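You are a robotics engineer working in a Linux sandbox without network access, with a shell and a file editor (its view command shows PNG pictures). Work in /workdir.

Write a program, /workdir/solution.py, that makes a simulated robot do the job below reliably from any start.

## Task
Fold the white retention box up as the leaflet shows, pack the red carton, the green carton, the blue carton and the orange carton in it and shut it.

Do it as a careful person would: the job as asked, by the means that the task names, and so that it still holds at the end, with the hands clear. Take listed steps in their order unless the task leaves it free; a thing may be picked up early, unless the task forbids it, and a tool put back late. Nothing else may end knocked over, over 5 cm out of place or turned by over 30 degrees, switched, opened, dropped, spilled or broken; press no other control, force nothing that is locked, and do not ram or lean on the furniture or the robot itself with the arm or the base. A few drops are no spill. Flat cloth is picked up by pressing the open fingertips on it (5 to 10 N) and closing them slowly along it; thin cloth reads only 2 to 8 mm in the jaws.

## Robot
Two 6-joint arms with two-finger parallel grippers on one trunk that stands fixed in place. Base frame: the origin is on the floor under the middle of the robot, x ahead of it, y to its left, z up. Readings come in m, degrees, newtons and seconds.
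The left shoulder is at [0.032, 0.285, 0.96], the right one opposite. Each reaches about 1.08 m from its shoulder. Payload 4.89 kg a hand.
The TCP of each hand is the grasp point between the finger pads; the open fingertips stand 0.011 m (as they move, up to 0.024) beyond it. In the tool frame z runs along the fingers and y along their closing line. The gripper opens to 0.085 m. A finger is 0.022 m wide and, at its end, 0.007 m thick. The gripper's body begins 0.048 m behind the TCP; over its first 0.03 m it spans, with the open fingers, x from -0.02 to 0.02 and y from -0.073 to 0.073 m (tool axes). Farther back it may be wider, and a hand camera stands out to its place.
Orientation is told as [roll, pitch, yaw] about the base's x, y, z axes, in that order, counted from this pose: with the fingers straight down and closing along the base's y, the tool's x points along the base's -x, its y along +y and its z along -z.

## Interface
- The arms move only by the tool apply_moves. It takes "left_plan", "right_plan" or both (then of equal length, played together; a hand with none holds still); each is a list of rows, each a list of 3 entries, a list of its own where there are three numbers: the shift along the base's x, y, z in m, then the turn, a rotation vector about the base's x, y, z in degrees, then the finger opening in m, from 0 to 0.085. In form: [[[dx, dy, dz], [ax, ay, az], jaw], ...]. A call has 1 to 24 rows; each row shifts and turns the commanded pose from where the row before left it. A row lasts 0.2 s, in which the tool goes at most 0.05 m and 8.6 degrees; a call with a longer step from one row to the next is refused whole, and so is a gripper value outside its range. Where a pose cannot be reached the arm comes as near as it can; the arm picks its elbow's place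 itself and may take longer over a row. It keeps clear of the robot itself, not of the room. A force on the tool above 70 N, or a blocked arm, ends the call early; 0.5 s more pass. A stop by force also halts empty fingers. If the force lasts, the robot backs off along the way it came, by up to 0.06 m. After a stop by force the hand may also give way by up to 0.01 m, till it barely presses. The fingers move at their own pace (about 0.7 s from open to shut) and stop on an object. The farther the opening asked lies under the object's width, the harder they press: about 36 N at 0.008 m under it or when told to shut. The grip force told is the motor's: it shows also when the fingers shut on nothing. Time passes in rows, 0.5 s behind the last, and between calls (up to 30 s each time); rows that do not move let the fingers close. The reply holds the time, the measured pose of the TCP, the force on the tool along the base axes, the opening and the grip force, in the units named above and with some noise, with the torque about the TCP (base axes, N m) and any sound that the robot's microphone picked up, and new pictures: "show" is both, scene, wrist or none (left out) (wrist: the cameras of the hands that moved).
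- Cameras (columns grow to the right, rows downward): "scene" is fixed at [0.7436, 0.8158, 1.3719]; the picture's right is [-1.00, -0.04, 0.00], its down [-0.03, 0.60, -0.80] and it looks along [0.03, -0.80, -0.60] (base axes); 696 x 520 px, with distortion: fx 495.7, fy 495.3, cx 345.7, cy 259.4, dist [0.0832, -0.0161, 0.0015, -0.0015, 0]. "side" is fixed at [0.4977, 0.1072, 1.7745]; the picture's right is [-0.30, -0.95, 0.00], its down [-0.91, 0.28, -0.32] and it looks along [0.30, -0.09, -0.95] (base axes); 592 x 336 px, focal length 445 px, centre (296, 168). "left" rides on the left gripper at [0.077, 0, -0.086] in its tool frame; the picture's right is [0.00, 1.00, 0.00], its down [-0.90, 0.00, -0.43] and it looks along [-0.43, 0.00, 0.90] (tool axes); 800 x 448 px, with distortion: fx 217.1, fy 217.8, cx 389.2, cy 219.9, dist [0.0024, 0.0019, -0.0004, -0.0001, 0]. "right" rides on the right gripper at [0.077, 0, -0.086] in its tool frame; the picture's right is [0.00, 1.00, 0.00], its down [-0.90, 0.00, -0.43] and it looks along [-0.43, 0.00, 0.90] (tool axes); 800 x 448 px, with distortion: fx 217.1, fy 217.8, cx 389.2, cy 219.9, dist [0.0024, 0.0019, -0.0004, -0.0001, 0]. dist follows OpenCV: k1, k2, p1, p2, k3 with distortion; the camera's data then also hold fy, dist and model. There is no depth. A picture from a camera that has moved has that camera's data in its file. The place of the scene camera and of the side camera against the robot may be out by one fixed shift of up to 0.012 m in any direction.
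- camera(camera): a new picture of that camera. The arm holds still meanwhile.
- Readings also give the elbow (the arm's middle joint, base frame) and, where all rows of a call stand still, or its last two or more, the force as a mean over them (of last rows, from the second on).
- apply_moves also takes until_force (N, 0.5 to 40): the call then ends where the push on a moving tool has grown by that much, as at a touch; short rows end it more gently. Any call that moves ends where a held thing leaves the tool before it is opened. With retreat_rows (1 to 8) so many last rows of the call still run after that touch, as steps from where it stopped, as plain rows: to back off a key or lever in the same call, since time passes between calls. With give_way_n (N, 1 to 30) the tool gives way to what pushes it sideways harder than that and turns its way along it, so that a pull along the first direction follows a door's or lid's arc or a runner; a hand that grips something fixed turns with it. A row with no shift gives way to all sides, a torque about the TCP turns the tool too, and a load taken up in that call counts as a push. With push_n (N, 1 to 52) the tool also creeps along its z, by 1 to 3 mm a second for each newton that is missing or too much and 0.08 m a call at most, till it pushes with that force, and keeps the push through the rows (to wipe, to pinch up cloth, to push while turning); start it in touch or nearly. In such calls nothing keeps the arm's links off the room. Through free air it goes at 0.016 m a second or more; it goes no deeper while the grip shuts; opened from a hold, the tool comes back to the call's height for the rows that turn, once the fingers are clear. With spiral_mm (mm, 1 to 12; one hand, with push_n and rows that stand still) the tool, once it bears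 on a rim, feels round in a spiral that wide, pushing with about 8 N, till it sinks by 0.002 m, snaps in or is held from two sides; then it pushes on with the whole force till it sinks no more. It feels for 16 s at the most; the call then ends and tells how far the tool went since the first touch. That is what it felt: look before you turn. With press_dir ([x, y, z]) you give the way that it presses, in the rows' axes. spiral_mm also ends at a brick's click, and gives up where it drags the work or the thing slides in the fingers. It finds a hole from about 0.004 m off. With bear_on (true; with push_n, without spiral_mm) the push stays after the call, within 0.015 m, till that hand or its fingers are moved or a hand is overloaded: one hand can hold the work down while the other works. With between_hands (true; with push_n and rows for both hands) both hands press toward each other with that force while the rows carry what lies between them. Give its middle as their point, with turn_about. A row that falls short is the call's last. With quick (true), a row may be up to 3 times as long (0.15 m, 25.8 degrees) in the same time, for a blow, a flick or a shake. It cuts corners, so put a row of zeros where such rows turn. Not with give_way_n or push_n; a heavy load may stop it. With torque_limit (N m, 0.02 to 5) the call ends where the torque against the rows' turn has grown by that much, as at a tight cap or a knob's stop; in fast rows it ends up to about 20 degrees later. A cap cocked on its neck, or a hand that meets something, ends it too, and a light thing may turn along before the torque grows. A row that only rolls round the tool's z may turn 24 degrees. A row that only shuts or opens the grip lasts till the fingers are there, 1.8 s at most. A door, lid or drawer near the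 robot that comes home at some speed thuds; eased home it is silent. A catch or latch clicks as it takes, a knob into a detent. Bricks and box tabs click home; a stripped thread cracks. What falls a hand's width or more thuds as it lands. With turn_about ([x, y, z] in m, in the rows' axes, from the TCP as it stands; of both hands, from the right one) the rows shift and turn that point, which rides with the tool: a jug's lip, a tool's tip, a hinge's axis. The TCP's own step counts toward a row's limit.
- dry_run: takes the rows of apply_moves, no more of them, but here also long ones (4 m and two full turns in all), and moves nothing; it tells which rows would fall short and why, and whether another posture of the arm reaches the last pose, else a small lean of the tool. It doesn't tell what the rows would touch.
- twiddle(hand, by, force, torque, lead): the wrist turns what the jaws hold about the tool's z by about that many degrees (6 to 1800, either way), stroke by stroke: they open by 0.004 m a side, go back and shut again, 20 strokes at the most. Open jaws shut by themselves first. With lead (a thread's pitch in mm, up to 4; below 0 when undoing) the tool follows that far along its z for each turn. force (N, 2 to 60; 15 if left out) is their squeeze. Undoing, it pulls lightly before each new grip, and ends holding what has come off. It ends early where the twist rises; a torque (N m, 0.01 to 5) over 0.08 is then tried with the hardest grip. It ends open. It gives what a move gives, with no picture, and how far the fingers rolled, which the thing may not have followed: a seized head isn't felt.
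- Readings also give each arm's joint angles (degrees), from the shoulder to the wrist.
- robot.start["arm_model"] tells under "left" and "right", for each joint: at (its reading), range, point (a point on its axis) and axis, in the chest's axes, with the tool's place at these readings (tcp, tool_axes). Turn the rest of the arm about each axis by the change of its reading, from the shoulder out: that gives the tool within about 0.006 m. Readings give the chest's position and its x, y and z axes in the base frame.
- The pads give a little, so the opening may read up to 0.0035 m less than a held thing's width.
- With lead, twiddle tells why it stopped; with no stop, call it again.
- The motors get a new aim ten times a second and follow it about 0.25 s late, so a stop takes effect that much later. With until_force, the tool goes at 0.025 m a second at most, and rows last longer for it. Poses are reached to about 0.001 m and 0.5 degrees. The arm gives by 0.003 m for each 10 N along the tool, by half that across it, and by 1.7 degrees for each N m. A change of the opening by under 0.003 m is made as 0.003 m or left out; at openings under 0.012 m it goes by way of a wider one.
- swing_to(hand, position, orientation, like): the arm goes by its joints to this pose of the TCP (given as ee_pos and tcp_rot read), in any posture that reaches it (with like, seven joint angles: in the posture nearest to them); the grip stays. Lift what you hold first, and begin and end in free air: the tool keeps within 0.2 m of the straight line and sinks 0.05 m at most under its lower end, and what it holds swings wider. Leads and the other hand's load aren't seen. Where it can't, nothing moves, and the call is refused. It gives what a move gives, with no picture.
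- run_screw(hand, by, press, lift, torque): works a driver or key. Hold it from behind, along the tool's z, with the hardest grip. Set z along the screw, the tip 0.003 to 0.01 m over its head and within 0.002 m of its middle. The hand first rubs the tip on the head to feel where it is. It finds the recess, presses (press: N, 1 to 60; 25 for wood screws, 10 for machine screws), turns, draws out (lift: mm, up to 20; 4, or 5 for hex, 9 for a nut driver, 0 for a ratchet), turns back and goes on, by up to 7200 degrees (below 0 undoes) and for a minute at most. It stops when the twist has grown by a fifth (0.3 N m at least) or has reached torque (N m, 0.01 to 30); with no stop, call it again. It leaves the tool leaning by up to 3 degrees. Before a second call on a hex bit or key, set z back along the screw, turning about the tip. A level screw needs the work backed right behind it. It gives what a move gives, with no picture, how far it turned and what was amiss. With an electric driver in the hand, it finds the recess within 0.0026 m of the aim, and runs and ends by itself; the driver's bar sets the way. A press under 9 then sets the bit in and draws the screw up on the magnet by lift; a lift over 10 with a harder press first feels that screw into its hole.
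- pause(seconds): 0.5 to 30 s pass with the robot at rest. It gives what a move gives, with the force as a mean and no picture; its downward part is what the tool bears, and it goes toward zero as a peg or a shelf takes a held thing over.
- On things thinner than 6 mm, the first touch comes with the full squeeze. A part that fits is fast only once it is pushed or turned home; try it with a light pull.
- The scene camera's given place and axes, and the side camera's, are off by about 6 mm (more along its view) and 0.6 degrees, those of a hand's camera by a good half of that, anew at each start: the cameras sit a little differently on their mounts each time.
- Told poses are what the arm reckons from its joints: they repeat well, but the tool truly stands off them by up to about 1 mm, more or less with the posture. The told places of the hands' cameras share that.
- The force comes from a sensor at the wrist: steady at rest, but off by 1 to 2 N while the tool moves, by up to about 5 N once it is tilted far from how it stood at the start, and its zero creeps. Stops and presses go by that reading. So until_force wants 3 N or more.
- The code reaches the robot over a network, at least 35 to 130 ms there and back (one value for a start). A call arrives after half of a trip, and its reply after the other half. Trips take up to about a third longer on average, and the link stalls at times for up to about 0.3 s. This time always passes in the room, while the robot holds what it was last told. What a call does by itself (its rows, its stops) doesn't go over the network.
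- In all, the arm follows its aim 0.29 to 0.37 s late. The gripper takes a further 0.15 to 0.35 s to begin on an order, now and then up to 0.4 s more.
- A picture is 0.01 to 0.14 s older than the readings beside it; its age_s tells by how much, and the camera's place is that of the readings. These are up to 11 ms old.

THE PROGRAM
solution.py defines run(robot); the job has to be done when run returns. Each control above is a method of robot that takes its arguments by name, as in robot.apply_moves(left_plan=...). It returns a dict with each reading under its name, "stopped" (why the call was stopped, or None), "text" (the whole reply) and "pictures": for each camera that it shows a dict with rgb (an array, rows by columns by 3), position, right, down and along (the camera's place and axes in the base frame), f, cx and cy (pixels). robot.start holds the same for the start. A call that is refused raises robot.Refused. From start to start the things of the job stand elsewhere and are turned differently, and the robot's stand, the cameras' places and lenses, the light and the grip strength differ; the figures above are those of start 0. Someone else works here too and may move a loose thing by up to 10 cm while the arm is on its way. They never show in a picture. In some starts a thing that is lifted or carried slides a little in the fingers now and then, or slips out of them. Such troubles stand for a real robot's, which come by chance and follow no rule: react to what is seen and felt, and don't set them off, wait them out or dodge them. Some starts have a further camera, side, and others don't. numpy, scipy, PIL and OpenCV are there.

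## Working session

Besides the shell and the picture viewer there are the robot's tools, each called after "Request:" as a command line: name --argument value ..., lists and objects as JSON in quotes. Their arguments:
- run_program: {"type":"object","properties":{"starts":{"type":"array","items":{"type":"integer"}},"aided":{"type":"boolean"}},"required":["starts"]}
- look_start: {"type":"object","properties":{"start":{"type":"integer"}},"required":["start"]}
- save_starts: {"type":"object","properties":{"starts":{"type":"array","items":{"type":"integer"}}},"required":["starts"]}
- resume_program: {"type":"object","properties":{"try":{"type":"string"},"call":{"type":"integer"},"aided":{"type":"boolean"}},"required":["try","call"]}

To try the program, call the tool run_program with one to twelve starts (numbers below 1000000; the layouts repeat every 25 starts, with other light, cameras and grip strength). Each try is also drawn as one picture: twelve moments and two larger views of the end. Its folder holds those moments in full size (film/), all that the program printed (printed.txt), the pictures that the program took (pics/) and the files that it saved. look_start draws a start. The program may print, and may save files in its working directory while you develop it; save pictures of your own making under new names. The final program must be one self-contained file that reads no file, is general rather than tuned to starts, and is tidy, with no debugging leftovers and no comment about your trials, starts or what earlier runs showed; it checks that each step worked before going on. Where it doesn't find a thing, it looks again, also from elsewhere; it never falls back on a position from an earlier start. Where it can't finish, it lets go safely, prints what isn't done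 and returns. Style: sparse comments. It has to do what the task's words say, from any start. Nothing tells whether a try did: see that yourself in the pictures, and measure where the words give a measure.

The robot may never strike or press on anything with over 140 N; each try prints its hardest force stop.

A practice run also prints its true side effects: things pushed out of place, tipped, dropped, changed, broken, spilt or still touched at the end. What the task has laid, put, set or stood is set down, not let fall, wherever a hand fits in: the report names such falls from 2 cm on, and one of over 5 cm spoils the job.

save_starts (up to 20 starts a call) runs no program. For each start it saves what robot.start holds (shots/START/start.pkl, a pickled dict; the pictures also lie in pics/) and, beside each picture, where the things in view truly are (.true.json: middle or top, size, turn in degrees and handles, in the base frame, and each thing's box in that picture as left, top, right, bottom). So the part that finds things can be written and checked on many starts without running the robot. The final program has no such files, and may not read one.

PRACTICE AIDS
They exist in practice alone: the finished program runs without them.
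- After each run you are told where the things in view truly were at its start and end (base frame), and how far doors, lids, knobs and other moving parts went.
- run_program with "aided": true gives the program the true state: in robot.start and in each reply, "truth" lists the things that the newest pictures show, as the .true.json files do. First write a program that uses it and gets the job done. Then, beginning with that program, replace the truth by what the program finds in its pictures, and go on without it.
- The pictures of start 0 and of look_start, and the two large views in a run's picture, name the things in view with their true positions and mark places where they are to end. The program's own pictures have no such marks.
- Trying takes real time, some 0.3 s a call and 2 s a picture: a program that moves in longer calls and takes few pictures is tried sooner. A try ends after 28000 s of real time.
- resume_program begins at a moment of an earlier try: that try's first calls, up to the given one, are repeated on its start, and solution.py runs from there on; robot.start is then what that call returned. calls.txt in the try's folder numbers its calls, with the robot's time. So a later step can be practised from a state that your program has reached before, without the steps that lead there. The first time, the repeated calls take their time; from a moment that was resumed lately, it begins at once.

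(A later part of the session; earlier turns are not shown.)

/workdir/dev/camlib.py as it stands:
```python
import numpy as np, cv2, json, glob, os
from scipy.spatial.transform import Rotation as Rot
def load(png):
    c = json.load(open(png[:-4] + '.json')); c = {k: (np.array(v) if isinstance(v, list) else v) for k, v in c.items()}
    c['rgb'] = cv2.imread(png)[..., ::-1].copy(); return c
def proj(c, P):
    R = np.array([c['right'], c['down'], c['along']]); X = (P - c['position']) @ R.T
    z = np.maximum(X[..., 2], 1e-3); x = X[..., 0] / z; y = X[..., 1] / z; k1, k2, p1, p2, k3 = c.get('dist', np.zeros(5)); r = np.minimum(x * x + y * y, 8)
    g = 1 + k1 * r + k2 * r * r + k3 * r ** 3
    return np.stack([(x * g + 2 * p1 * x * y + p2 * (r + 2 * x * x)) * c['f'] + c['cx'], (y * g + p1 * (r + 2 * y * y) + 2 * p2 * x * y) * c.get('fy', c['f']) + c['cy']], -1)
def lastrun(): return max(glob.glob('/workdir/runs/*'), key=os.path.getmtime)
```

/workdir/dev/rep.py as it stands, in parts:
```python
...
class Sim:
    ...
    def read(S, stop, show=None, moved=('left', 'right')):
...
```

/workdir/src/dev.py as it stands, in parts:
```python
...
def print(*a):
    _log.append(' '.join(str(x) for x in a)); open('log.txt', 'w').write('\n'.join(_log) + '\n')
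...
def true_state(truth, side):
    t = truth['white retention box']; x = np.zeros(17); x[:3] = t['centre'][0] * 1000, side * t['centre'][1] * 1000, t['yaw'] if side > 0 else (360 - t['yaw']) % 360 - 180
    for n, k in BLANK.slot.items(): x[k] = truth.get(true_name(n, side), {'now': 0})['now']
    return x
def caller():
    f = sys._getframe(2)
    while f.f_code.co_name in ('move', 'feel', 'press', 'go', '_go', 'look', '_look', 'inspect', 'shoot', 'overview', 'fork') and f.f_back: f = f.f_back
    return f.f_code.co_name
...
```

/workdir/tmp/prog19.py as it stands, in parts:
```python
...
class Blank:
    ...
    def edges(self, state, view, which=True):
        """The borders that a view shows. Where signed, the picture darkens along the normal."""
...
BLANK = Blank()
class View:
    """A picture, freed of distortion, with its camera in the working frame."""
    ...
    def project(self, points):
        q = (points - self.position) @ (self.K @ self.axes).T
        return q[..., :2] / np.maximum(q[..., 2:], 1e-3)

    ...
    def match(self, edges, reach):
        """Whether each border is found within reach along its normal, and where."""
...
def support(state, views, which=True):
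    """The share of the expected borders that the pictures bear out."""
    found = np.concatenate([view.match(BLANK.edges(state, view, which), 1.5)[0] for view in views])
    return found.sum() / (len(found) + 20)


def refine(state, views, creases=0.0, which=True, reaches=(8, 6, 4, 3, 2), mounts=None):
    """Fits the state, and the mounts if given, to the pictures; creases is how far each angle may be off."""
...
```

```bash
cd /workdir; cat > show <<'E'
#!/bin/bash
# show RUN_start [from-step] [extra grep -v]
grep -v '^  \. \(slide\|hold\|pick\|carry\|rest\|fold_ear\|raise_side\|crack\|inspect\|attempt\|calib\|survey\|search\|fork\|fold_front\)' /workdir/runs/$1/log.txt | grep -v '^  carton\|^  grasp\|held thing left' | sed -n "/== step ${2:-0} /,/== step ${3:-99} /p" | sed 's/ cpu [0-9]//; s/  */ /g; s/\[ /[/g; s/ \]/]/g' | cut -c1-170
E
chmod +x show; ./show 036_start5
```

```text
== step 0 bring the blank to the table's edge call 0
L5 slide_flat t=28 [824.3 82.4 28.8] sup 0.96 err [-3.7 0.4 -0.2]
L6 attempt t=47 [619.7 -16.6 0.7] sup 0.91 err [-3.3 2.4 -0.3]
L7 calibrate t=50 [619.7 -17. 0.7] sup 0.94 err [-3.3 2. -0.3]
L10 calibrate t=60 [623.9 -18.9 1.] sup 0.94 err [0.9 0.1 -0.]
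== step 1 crease the far side call 50 edge 572.3 {'left': array([4.5, 2.8, 2.9, 0.1, 0.3, -0.1]), 'right': array([1. , 2.5, 0.9, 0.2, 0.1, -0.4])}
L11 hold t=68 [624.1 -19.3 1.] sup 0.92 err [1.1 -0.3 0.]
L12 attempt t=86 [644.1 -19. 3.] sup 0.94 err [1.1 0. -0.] far=16
== step 2 fold the sides up call 64
L13 hold t=94 [644.3 -19.6 3.] sup 0.92 err [1.3 0.4 -0.]
L14 attempt t=130 [646.5 -19.1 3.3] sup 0.72 err [2.5 0.9 0.3] near=96 NFE=-5(-23) NBE=2(-23) far=86 FFE=-15(-16) FBE=-15(-16)
L15 hold t=138 [646.4 -19.6 3.2] sup 0.70 err [1.4 0.4 0.2] near=96(86) NBE=2(-23)
L16 attempt t=158 [647.3 -19.3 3.2] sup 0.72 err [2.3 0.7 0.2] NFE=-5(-23) NBE=2(-23) far=90 FFE=-21(-22) FBE=-22(-22)
== step 3 fold the front ears in call 94
L17 hold t=166 [647.4 -19.8 3.1] sup 0.68 err [2.4 0.2 0.1] near=96(86) NBE=2(-23)
L18 attempt t=221 [648.1 -20.7 1.8] sup 0.69 err [2.1 0.3 -0.2] near=97 NFE=89(87) NBE=2(-23) far=82 FFE=93(92)
== step 4 fold the back ears in call 118
L19 hold t=229 [647.9 -20.7 1.8] sup 0.65 err [0.9 0.3 -0.2] near=97(84) NBE=2(-23)
 stop: stopped in row 4 (right hand): the force on the tool passed its limit at 72 N (the reading
 !! Blocked stopped in row 4 (right hand): the force on the tool passed its limit at 72 N (t in fold_ear
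L20 attempt t=272 [662. -33.8 -5.6] sup 0.84 err [1. 0.2 0.4] near=69 NBE=-16(-17) far=85(84) FBE=91
L21 attempt t=290 [631.1 -20.4 -0.1] sup 0.66 err [2.1 0.6 -0.1]
L22 hold t=299 [631.2 -20. -0.] sup 0.59 err [2.2 1. -0.] far=85(90)
L23 attempt t=332 [631. -20.6 -0.3] sup 0.70 err [1. 0.4 -0.3] near=85 NBE=89(89)
== step 5 fold and lock the front wall call 166
L24 attempt t=350 [628.8 -20.4 0.2] sup 0.74 err [0.8 0.6 0.2]
L25 hold t=357 [628.9 -21.2 0.3] sup 0.73 err [0.9 -0.2 0.3] far=86(90)
 . lift 182 r tip [-77.4 -87.9 70.] F [-0.5 -3. -0.1] w 0.0
L26 fold_front t=373 [629.9 -21.5 0.1] sup 0.70 err [0.9 -0.5 0.1] front=49(48) far=86(90)
 . sweep 189 r tip [-29.2 -83.4 93.4] F [-0. -3.2 -1.2] w 0.0
 . sweep 190 r tip [-29.3 -63.7 69.8] F [1. -3.3 8.1] w 0.0
 . sweep 191 r tip [-29.6 -56.8 55.3] F [1.1 -6.4 10.9] w 0.0
 . sweep 193 r tip [-30.2 -37.2 29.] F [0.8 1.2 7.] w 0.0
 . tuck 196 r tip [-29.3 -114.2 124.9] F [-0.3 -1.9 -0.1] w 85.3
L27 tuck t=393 [631.4 -22.1 0.2] sup 0.58 err [2.4 -1.1 0.2] front=51(52) top=67(55) inner=31(17) far=86(90) FFE=93(90)
 . tuck 199 r tip [-29. -44.1 65.5] F [-0.2 -4.3 1.1] w 85.3
 . tuck 200 r tip [-30.1 -51.9 53.1] F [-0. -3.2 0.5] w 62.3
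 . tuck 201 r tip [-29.8 -51.6 46.7] F [-0.9 -2.1 0.6] w 59.5
 . tuck 202 r tip [-29.9 -52.8 39.2] F [-0.8 -1.9 1.2] w 56.1
 . tuck 203 r tip [-30. -53.6 32.6] F [-1. -1.9 1.9] w 51.2
 . tuck 204 r tip [-29.9 -56.9 28.3] F [-0.7 -0.3 1.6] w 44.0
 . tuck 205 r tip [-30.4 -59.5 23.] F [0.4 2.4 1.] w 36.9
 . tuck 206 r tip [-30.4 -64.7 20.4] F [-0.3 4.1 0.7] w 28.5
 . tuck 207 r tip [-29.8 -67.1 18.8] F [-1.8 2.5 3.7] w 22.0
 . tuck 208 r tip [-29.3 -73.6 20.8] F [1.9 -0.3 2.7] w 9.3
 . tuck 209 r tip [-29.3 -73.6 20.8] F [2.6 -0.5 8.6] w 9.3
 . tuck 210 r tip [-29.4 -73.2 21.6] F [1. -0.2 0.2] w 30.1
 . seat 212 r tip [-10.7 -73.3 85.5] F [0.4 -0.4 -0.4] w 0.0
 heard click, click
 . seat 214 r tip [-9.6 -71.2 53.8] F [-7.5 0.1 36.7] w 0.0
L28 attempt t=430 [630.8 -21.8 0.3] sup 0.78 err [0.8 0.2 0.3] front=91(90)
== step 6 fold the back wall up call 220
L29 hold t=438 [630.6 -21.8 0.3] sup 0.75 err [0.6 0.2 0.3]
 . lift 226 l tip [-69.8 77. 197.1] F [-1.3 2.1 1.1] w 0.0
L30 attempt t=460 [632. -21.7 0.2] sup 0.74 err [1. 0.3 0.2] back=36 lid=1(0)
== step 7 fold the wings and the flap call 234
L31 hold t=469 [632.3 -21.7 0.2] sup 0.74 err [1.3 0.3 0.2]
L32 attempt t=540 [634.7 -21.6 0.1] sup 0.64 err [0.7 0.4 0.1] back=35 lid=48(0) flap=5(57) NW=94(55) FW=108
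L33 hold t=549 [634.6 -21.4 0.] sup 0.59 err [0.6 0.6 0.]
 !! Blocked a pose is out of reach in fork_flap
L34 attempt t=566 [637. -24.1 0.1] sup 0.63 err [1. -0.1 0.1] back=30 lid=4(-0) flap=76(57) NW=93(55)
== step 8 set the wings upright call 282
== step 9 raise the back wall again call 282
== step 10 pack the red carton call 282
L38 pack t=614 [637. -24.1 -0.] sup 0.63 err [1. -0.1 -0.] lid=4(-0) flap=76(57) FW=108(61)
== step 11 pack the green carton call 313
L40 pack t=642 [637.1 -24.2 -0.1] sup 0.62 err [1.1 -0.2 -0.1] lid=4(-0) flap=76(57) FW=108(61)
== step 12 pack the blue carton call 332
L42 pack t=676 [637.3 -24.5 -0.] sup 0.60 err [1.3 -0.5 -0.] lid=4(-0) flap=76(57) FW=108(61)
== step 13 pack the orange carton call 352
L44 pack t=712 [637.6 -24.6 -0.1] sup 0.62 err [1.6 -0.6 -0.1] lid=4(-0) flap=75(57) FW=108(61)
== step 14 shut the lid call 372
 . shut 375 r tip [-15.2 -65.6 62.1] F [-6.4 -2.3 30.1] w 0.0
 . shut 377 l tip [-73.9 89.6 154.5] F [-1.2 2.4 0.8] w 0.0
 . shut 378 l tip [0.2 53.9 106.7] F [-1.3 3.9 3.3] w 0.0
 . lower 379 l tip [0.5 41.6 99.] F [0.9 3.5 3.1] w 0.0
 . lower 380 l tip [0.3 35.2 92.7] F [0.3 7.4 7.7] w 0.0
 . shut 382 r tip [-14.9 -115.6 70.7] F [-0.3 -2. -1.1] w 0.0
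 . lower 383 l tip [0.3 32.5 77.8] F [0.6 0.3 8.5] w 0.0
 . shut 385 r tip [1. -72.9 57.1] F [-0.2 -3.7 -0.6] w 0.0
 . lower 386 l tip [0.4 28.8 66.3] F [0.1 3.4 12.] w 0.0
 . lower 388 l tip [0.5 27.8 62.3] F [1.5 -0.5 13.9] w 0.0
 . shut 391 r tip [0.3 -52.4 59.8] F [0. -1.9 2.] w 0.0
L45 attempt t=760 [640. -26.6 -0.8] sup 0.59 err [3. 0.4 -0.8] back=87 lid=86(86) NW=90(-10) FW=90(-10)
== step 15 push the box away from the table's edge call 397
 stop: stopped in row 6 (left hand): the force on the tool passed its limit at 70 N (the readings
 !! Blocked stopped in row 6 (left hand): the force on the tool passed its limit at 70 N (th in push_in
L46 attempt t=774 [616.5 -24.8 0.5] sup 0.60 err [2.5 1.2 -0.5] NW=90(-13) FW=90(-13)
```

```bash
cd /workdir; ./show 036_start19
```

```text
== step 0 bring the blank to the table's edge call 0
L8 slide_flat t=70 [749.4 -96. -1.8] sup 0.74 err [0.4 -1. 0.2]
L9 attempt t=86 [630.9 -17.8 -3.4] sup 0.60 err [-1.1 1.2 0.6]
L10 calibrate t=90 [630.7 -17.4 -3.3] sup 0.60 err [-1.3 1.6 0.7]
L13 calibrate t=101 [631.8 -19.7 -3.7] sup 0.95 err [-0.2 -0.7 0.3]
== step 1 crease the far side call 73 edge 571.0 {'left': array([-0.9, 1.4, 3.9, -0.3, 0.3, -0.2]), 'right': array([-0.9, -2.4, -5. , 0.3, -0.1, -0.2])}
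L14 hold t=109 [631.6 -19.8 -3.7] sup 0.90 err [-0.4 -0.8 -0.7]
L15 attempt t=127 [651.4 -21.5 -1.7] sup 0.92 err [-0.6 -1.5 0.3] far=16
== step 2 fold the sides up call 87
L16 slide_flat t=130 [651.8 -21.5 -1.7] sup 0.95 err [-0.2 -1.5 0.3]
L17 attempt t=145 [622.5 -20.7 -1.1] sup 0.94 err [-0.5 -0.7 -0.1]
L18 hold t=153 [622.5 -20.7 -1.1] sup 0.89 err [-0.5 -0.7 -0.1]
L19 attempt t=190 [624.2 -20.8 -1.] sup 0.81 err [0.2 -0.8 0.] near=86 NFE=-22(-22) NBE=-21(-22) far=86 FFE=-26(-26) FBE=-25(-26)
L20 hold t=199 [624.3 -21.1 -1.] sup 0.79 err [0.3 -1.1 0.]
L21 attempt t=236 [626. -20.8 -1.1] sup 0.83 err [-0. -0.8 -0.1] near=93 NFE=-35(-35) NBE=-35(-35) far=91 FFE=-33(-32) FBE=-32(-32)
== step 3 fold the front ears in call 134
L22 hold t=245 [625.8 -20.9 -1.1] sup 0.81 err [-0.2 -0.9 -0.1]
L23 attempt t=307 [626.3 -22.1 -2.4] sup 0.82 err [0.3 -1.1 -0.4] near=83 NFE=89(89) far=84 FFE=89(88)
== step 4 fold the back ears in call 159
L24 hold t=315 [626.7 -22.3 -2.4] sup 0.73 err [0.7 -1.3 -0.4]
L25 attempt t=377 [627.3 -21.6 -1.7] sup 0.82 err [0.3 -0.6 -0.7] near=85 NBE=90(89) far=79 FBE=90(90)
== step 5 fold and lock the front wall call 184
L26 hold t=386 [627.2 -21.6 -1.7] sup 0.82 err [0.2 -0.6 -0.7]
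 . lift 190 r tip [-77.4 -88.7 69.7] F [2.9 -4.3 1.] w 0.0
L27 fold_front t=402 [628.6 -21.5 -1.8] sup 0.73 err [0.6 -0.5 0.2] front=48(47)
 . sweep 197 r tip [-29.6 -83.3 93.6] F [2.4 -0.4 -0.2] w 0.0
 . sweep 198 r tip [-29.3 -63.1 70.5] F [1.4 -2.7 8.8] w 0.0
 . sweep 199 r tip [-29.4 -58.6 60.1] F [-2. -11.4 22.2] w 0.0
 stop: stopped in row 9 (right hand): the force on the tool passed its limit at 78 N (the reading
 !! Blocked stopped in row 9 (right hand): the force on the tool passed its limit at 78 N (t in sweep
 . sweep 201 r tip [-26.2 -42.7 57.2] F [-2.3 -1.2 6.5] w 0.0
L28 attempt t=424 [630.4 1.9 -4.] sup 0.73 err [0.4 -1.1 0.] front=55(52) top=18(34) inner=31(16)
L29 attempt t=444 [630.4 -20. -0.2] sup 0.65 err [0.4 -1. -0.2] top=18(34) inner=31(16)
L30 attempt t=462 [630.7 -19.3 -0.2] sup 0.65 err [0.7 -1.3 -0.2] top=18(34) inner=31(16)
L31 attempt t=479 [630.3 -20.1 -0.3] sup 0.66 err [0.3 -1.1 -0.3] front=55(52) top=18(34) inner=30(16)
L32 attempt t=496 [630.1 -19.4 -0.5] sup 0.67 err [0.1 -1.4 -0.5] front=54(51) top=18(34) inner=31(16)
L33 attempt t=514 [630.4 -19. -0.3] sup 0.65 err [0.4 -1. -0.3] front=54(51) top=18(34) inner=30(16)
L34 attempt t=531 [630.1 -20.1 -0.] sup 0.67 err [0.1 -1.1 -0.] front=54(51) top=18(34) inner=30(16)
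Stopped: the box did not come to the table's edge. Not done: fold and lock the front wall; fold the back wall up; fold the wings and the flap; set the wings upright; rais
```

```bash
cd /workdir/dev; cat tk.py data.py; ls ../runs/036_start0 ; ls ../runs/036_start0/pics | head -5; ls ../runs/036_start0/pics | wc -l
```

```text
exec(open('core.py').read() + open('see.py').read() + open('find.py').read()); del print
import data, time
from camlib import load
NAMES = {'near': 'left side', 'far': 'right side', 'near front ear': 'left front ear', 'far front ear': 'right front ear', 'near back ear': 'left back ear', 'far back ear': 'right back ear',
         'front': 'front wall', 'top': 'wall top', 'inner': 'inner wall', 'back': 'back wall', 'lid': 'lid', 'near wing': 'left lid wing', 'far wing': 'right lid wing', 'flap': 'lid flap'}
def true_state(truth, side):
    b = truth['white retention box']; x = np.zeros(18); x[:4] = b['centre'][0] * 1000, side * b['centre'][1] * 1000, b['yaw'] if side > 0 else (360 - b['yaw']) % 360 - 180, 740
    swap = lambda n: n if side > 0 else n.replace('left', 'X').replace('right', 'left').replace('X', 'right')
    for k, n in NAMES.items(): x[BLANK.index[k]] = truth.get('white retention box ' + swap(n), {'now': 0})['now']
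    return x
def draw(x, v, scale=1):
    im = cv2.resize(v.rgb[..., ::-1].astype('u1'), None, fx=scale, fy=scale); e = BLANK.edges(x, v); P = e.P
    if len(P):
        ok, _ = v.match(e, 1.5)
        for u, o in zip(v.project(P), ok): cv2.circle(im, tuple(np.round((u + .5) * scale * 8 - 4).astype(int).tolist()), 9, (0, 255, 0) if o else (0, 0, 255), -1, cv2.LINE_AA, 3)
    return im
def sheet(ims, cols):
    while len(ims) % cols: ims.append(ims[0] * 0)
    cv2.imwrite('../tmp/a.png', np.vstack([np.hstack(ims[i:i + cols]) for i in range(0, len(ims), cols)]))
def views(r, mounts, names=(L, F)): return [View(n, p, np.diag([1., r['side'], 1]), mounts[n]) for n, p in r['pics'].items() if n in names and p['position'][2] > 0.775]
import pickle, glob, cv2, hashlib, numpy as np, os
def looks(run):
    d = glob.glob('/workdir/runs/%s*' % run)[0]; R = pickle.load(open(d + '/looks.pkl', 'rb')); idx = {}
    for f in glob.glob(d + '/pics/*.png'):
        im = np.ascontiguousarray(cv2.imread(f)[..., ::-1]); idx[hashlib.md5(im).hexdigest()] = im
    for r in R:
        for p in r['pics'].values(): p['rgb'] = idx[p['md5']]
    return R
calls.txt
film
film.png
log.txt
looks.pkl
pics
printed.txt
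snaps.pkl
solution.py
000_left.json
000_left.png
000_right.json
000_right.png
000_scene.json
120
```

```bash
cd /workdir/dev; cat > ev.py <<'E'
import glob, pickle, hashlib, time, os, sys
exec(''.join(open(f).read() for f in sorted(glob.glob('/workdir/src/[12]_*.py'))))
_d = open('/workdir/src/dev.py').read(); exec(_d[_d.index('NAMES = '):_d.index('def caller')])
np.set_printoptions(precision=1, suppress=True, linewidth=200)
def looks(run):
    d = glob.glob('/workdir/runs/%s' % run)[0]; R = pickle.load(open(d + '/looks.pkl', 'rb'))
    if not os.path.exists(d + '/md5.pkl'):
        pickle.dump({hashlib.md5(np.ascontiguousarray(cv2.imread(f)[..., ::-1])).hexdigest(): f for f in glob.glob(d + '/pics/*.png')}, open(d + '/md5.pkl', 'wb'))
    idx = pickle.load(open(d + '/md5.pkl', 'rb'))
    for i, r in enumerate(R):
        r['i'] = i; r['run'] = run
        for p in r['pics'].values(): p['file'] = idx.get(p['md5'])
    return R
def views(r, names=None):
    return [View(n, {**p, 'rgb': cv2.imread(p['file'])[..., ::-1]}, np.diag([1., r['side'], 1]), r['mounts'].get(n, np.zeros(6))) for n, p in r['pics'].items() if names is None or n in names]
def draw(x, v, scale=1, crop=None, gamma=1):
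    im = cv2.resize((255 * (v.rgb[..., ::-1].clip(0, 255) / 255) ** gamma).astype('u1'), None, fx=scale, fy=scale, interpolation=cv2.INTER_CUBIC)
    if x is not None:
        e = BLANK.edges(x, v); P = e.points
        if len(P):
            ok, _ = v.match(e, 1.5)
            for u, o in zip(v.project(P), ok): cv2.circle(im, tuple(np.round((u + .5) * scale * 8 - 4).astype(int).tolist()), 9, (0, 255, 0) if o else (0, 0, 255), -1, cv2.LINE_AA, 3)
    if crop: im = im[int(crop[1] * scale):int(crop[3] * scale), int(crop[0] * scale):int(crop[2] * scale)]
    return im
def sheet(ims, cols):
    while len(ims) % cols: ims.append(ims[0] * 0)
    cv2.imwrite('/workdir/tmp/a.png', np.vstack([np.hstack(ims[i:i + cols]) for i in range(0, len(ims), cols)]))
E
cat > e1.py <<'E'
from ev import *
R = looks(sys.argv[1]); r = R[int(sys.argv[2])]; V = views(r); x = true_state(r['truth'], r['side'])
if len(sys.argv) > 3:
    for k, a in eval(sys.argv[3]).items(): x[BLANK.slot[k]] = a
x = refine(x, V); print(x, support(x, V))
sheet([draw(s, v, 1.5, (130, 0, 660, 380)) for s in (None, x) for v in V], len(V))
E
python e1.py 036_start0 17 "{'near':86}"
```

```text
[631.8 -19.9   0.2   0.    0.1   0.1   0.1  -0.1   0.   86.   -0.4 -20.8 -20.7  87.4   1.4 -27.8 -27.7] 0.8269394714407502
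```

View /workdir/tmp/a.png

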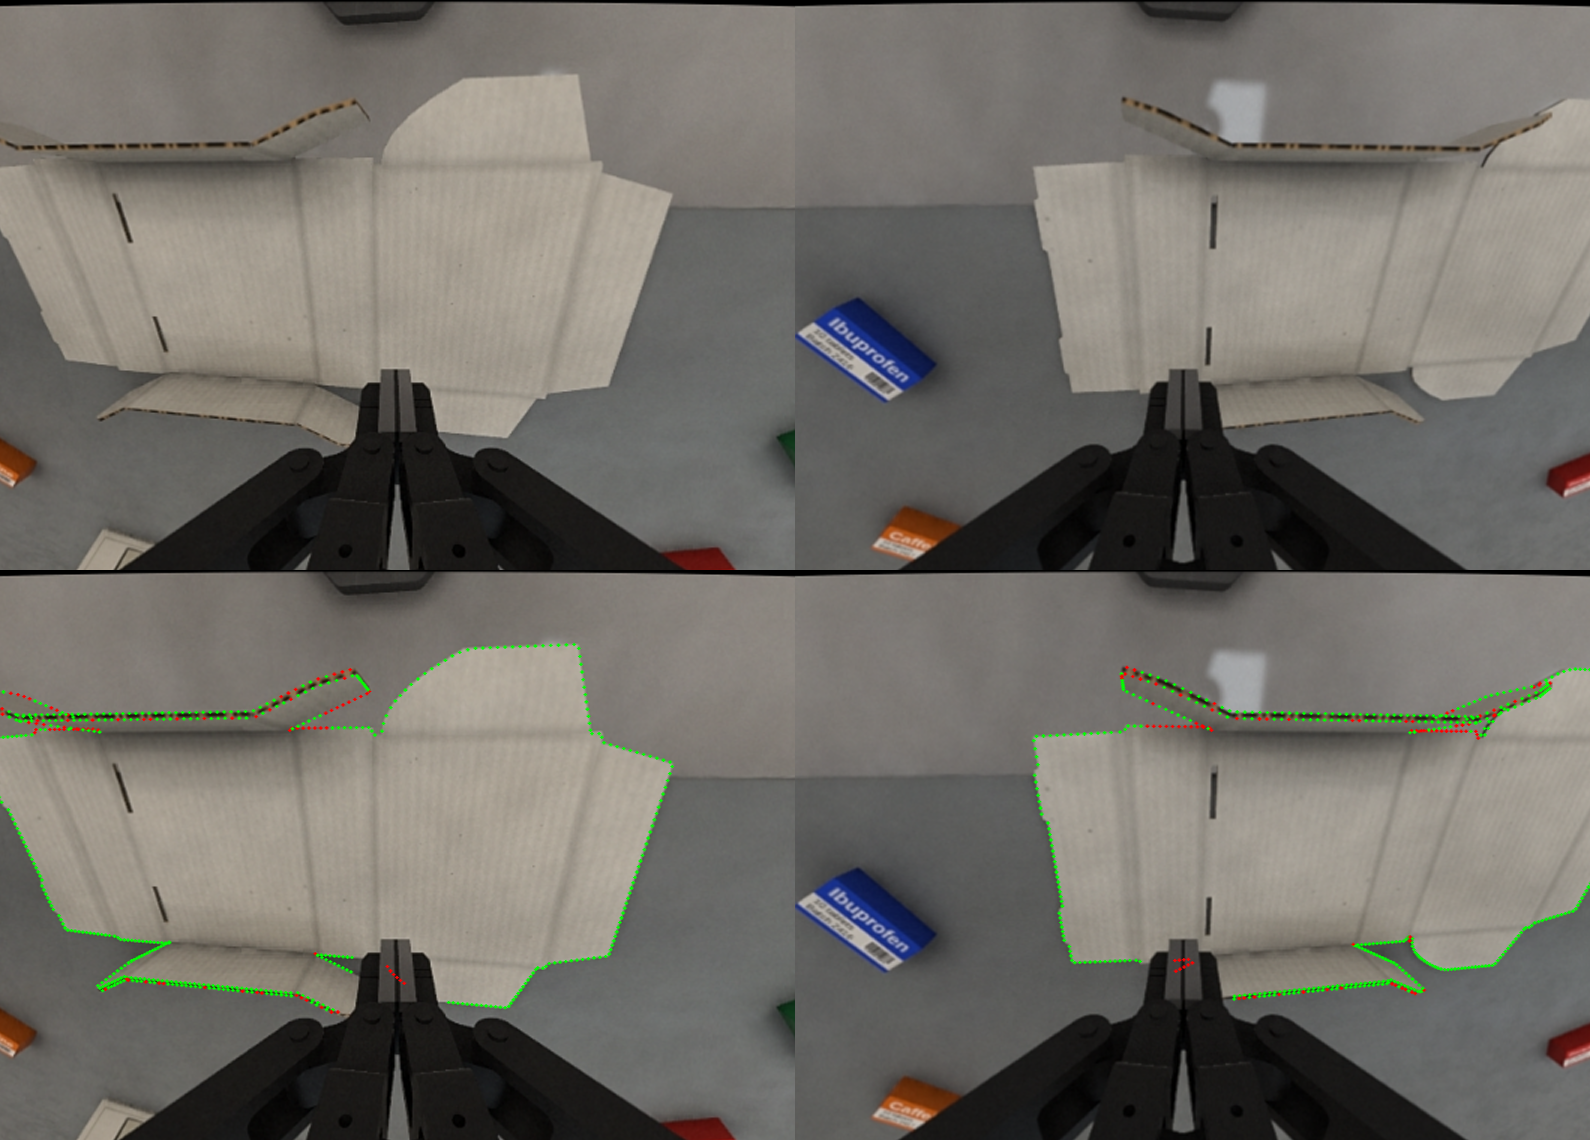

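```bash
cd /workdir/dev; python e1.py 036_start5 32 "{'near':89.5,'far':89.5,'back':35,'far wing':61,'near back ear':90,'far back ear':90,'near front ear':90,'far front ear':90,'front':90,'top':92,'inner':87}"
```

```text
[634.8 -22.1   0.   90.   92.   87.   35.    0.1  56.7  89.5  55.   90.   90.   89.5  61.   90.   90. ] 0.6379446640316205
```

View /workdir/tmp/a.png

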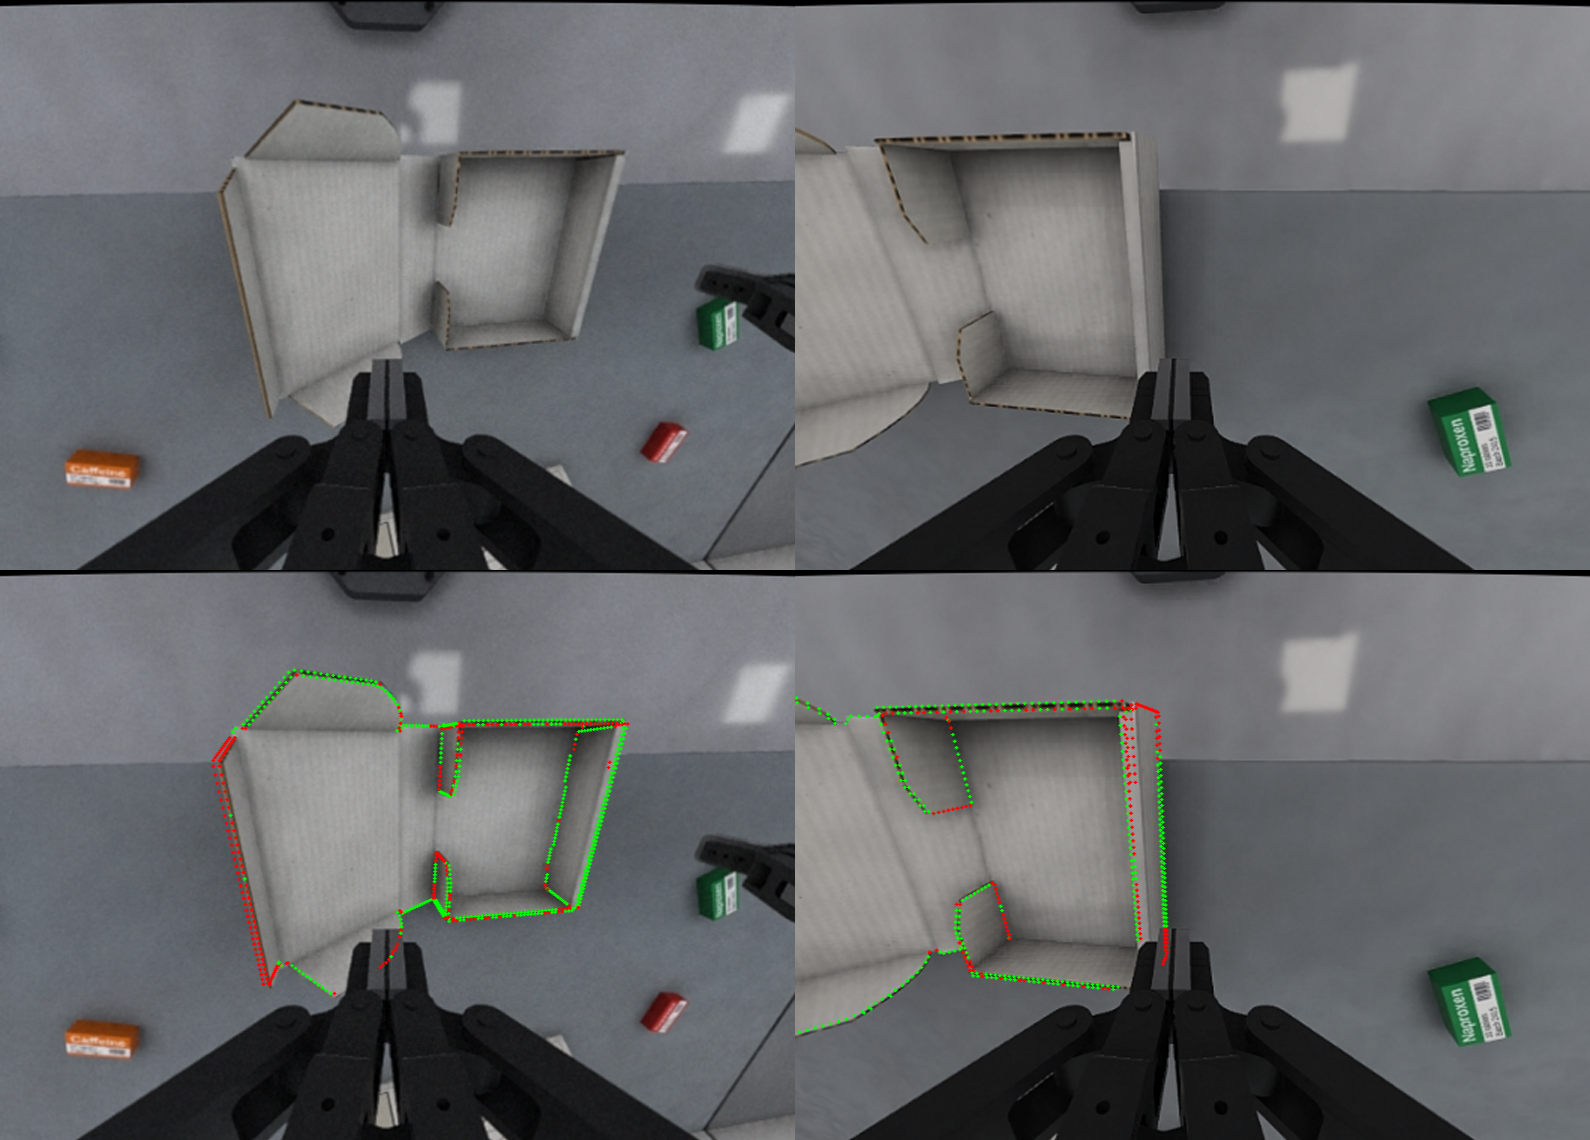

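```bash
cd /workdir/dev; cat > e2.py <<'E'
from ev import *
ims = []
for run, i in (('036_start5', 32), ('036_start0', 27), ('036_start19', 28)):
    r = looks(run)[i]; v = views(r)[0]; rgb = v.rgb / v.tint / v.white
    k = np.ones((9, 9), 'u1'); B = cv2.GaussianBlur(rgb[..., 2], (0, 0), 0.6)
    hat = cv2.morphologyEx(B, cv2.MORPH_BLACKHAT, k)
    tan = cv2.morphologyEx(cv2.GaussianBlur(rgb[..., 0] - rgb[..., 2], (0, 0), 0.8), cv2.MORPH_TOPHAT, k)
    g = lambda a: cv2.cvtColor((255 * a.clip(0, 1)).astype('u1'), cv2.COLOR_GRAY2BGR)[0:380, 130:660]
    ims += [draw(None, v, 1, (130, 0, 660, 380)), g(hat / 0.3), g(tan / 0.15)]
sheet(ims, 3)
E
python e2.py
```

```text
(no output)
```

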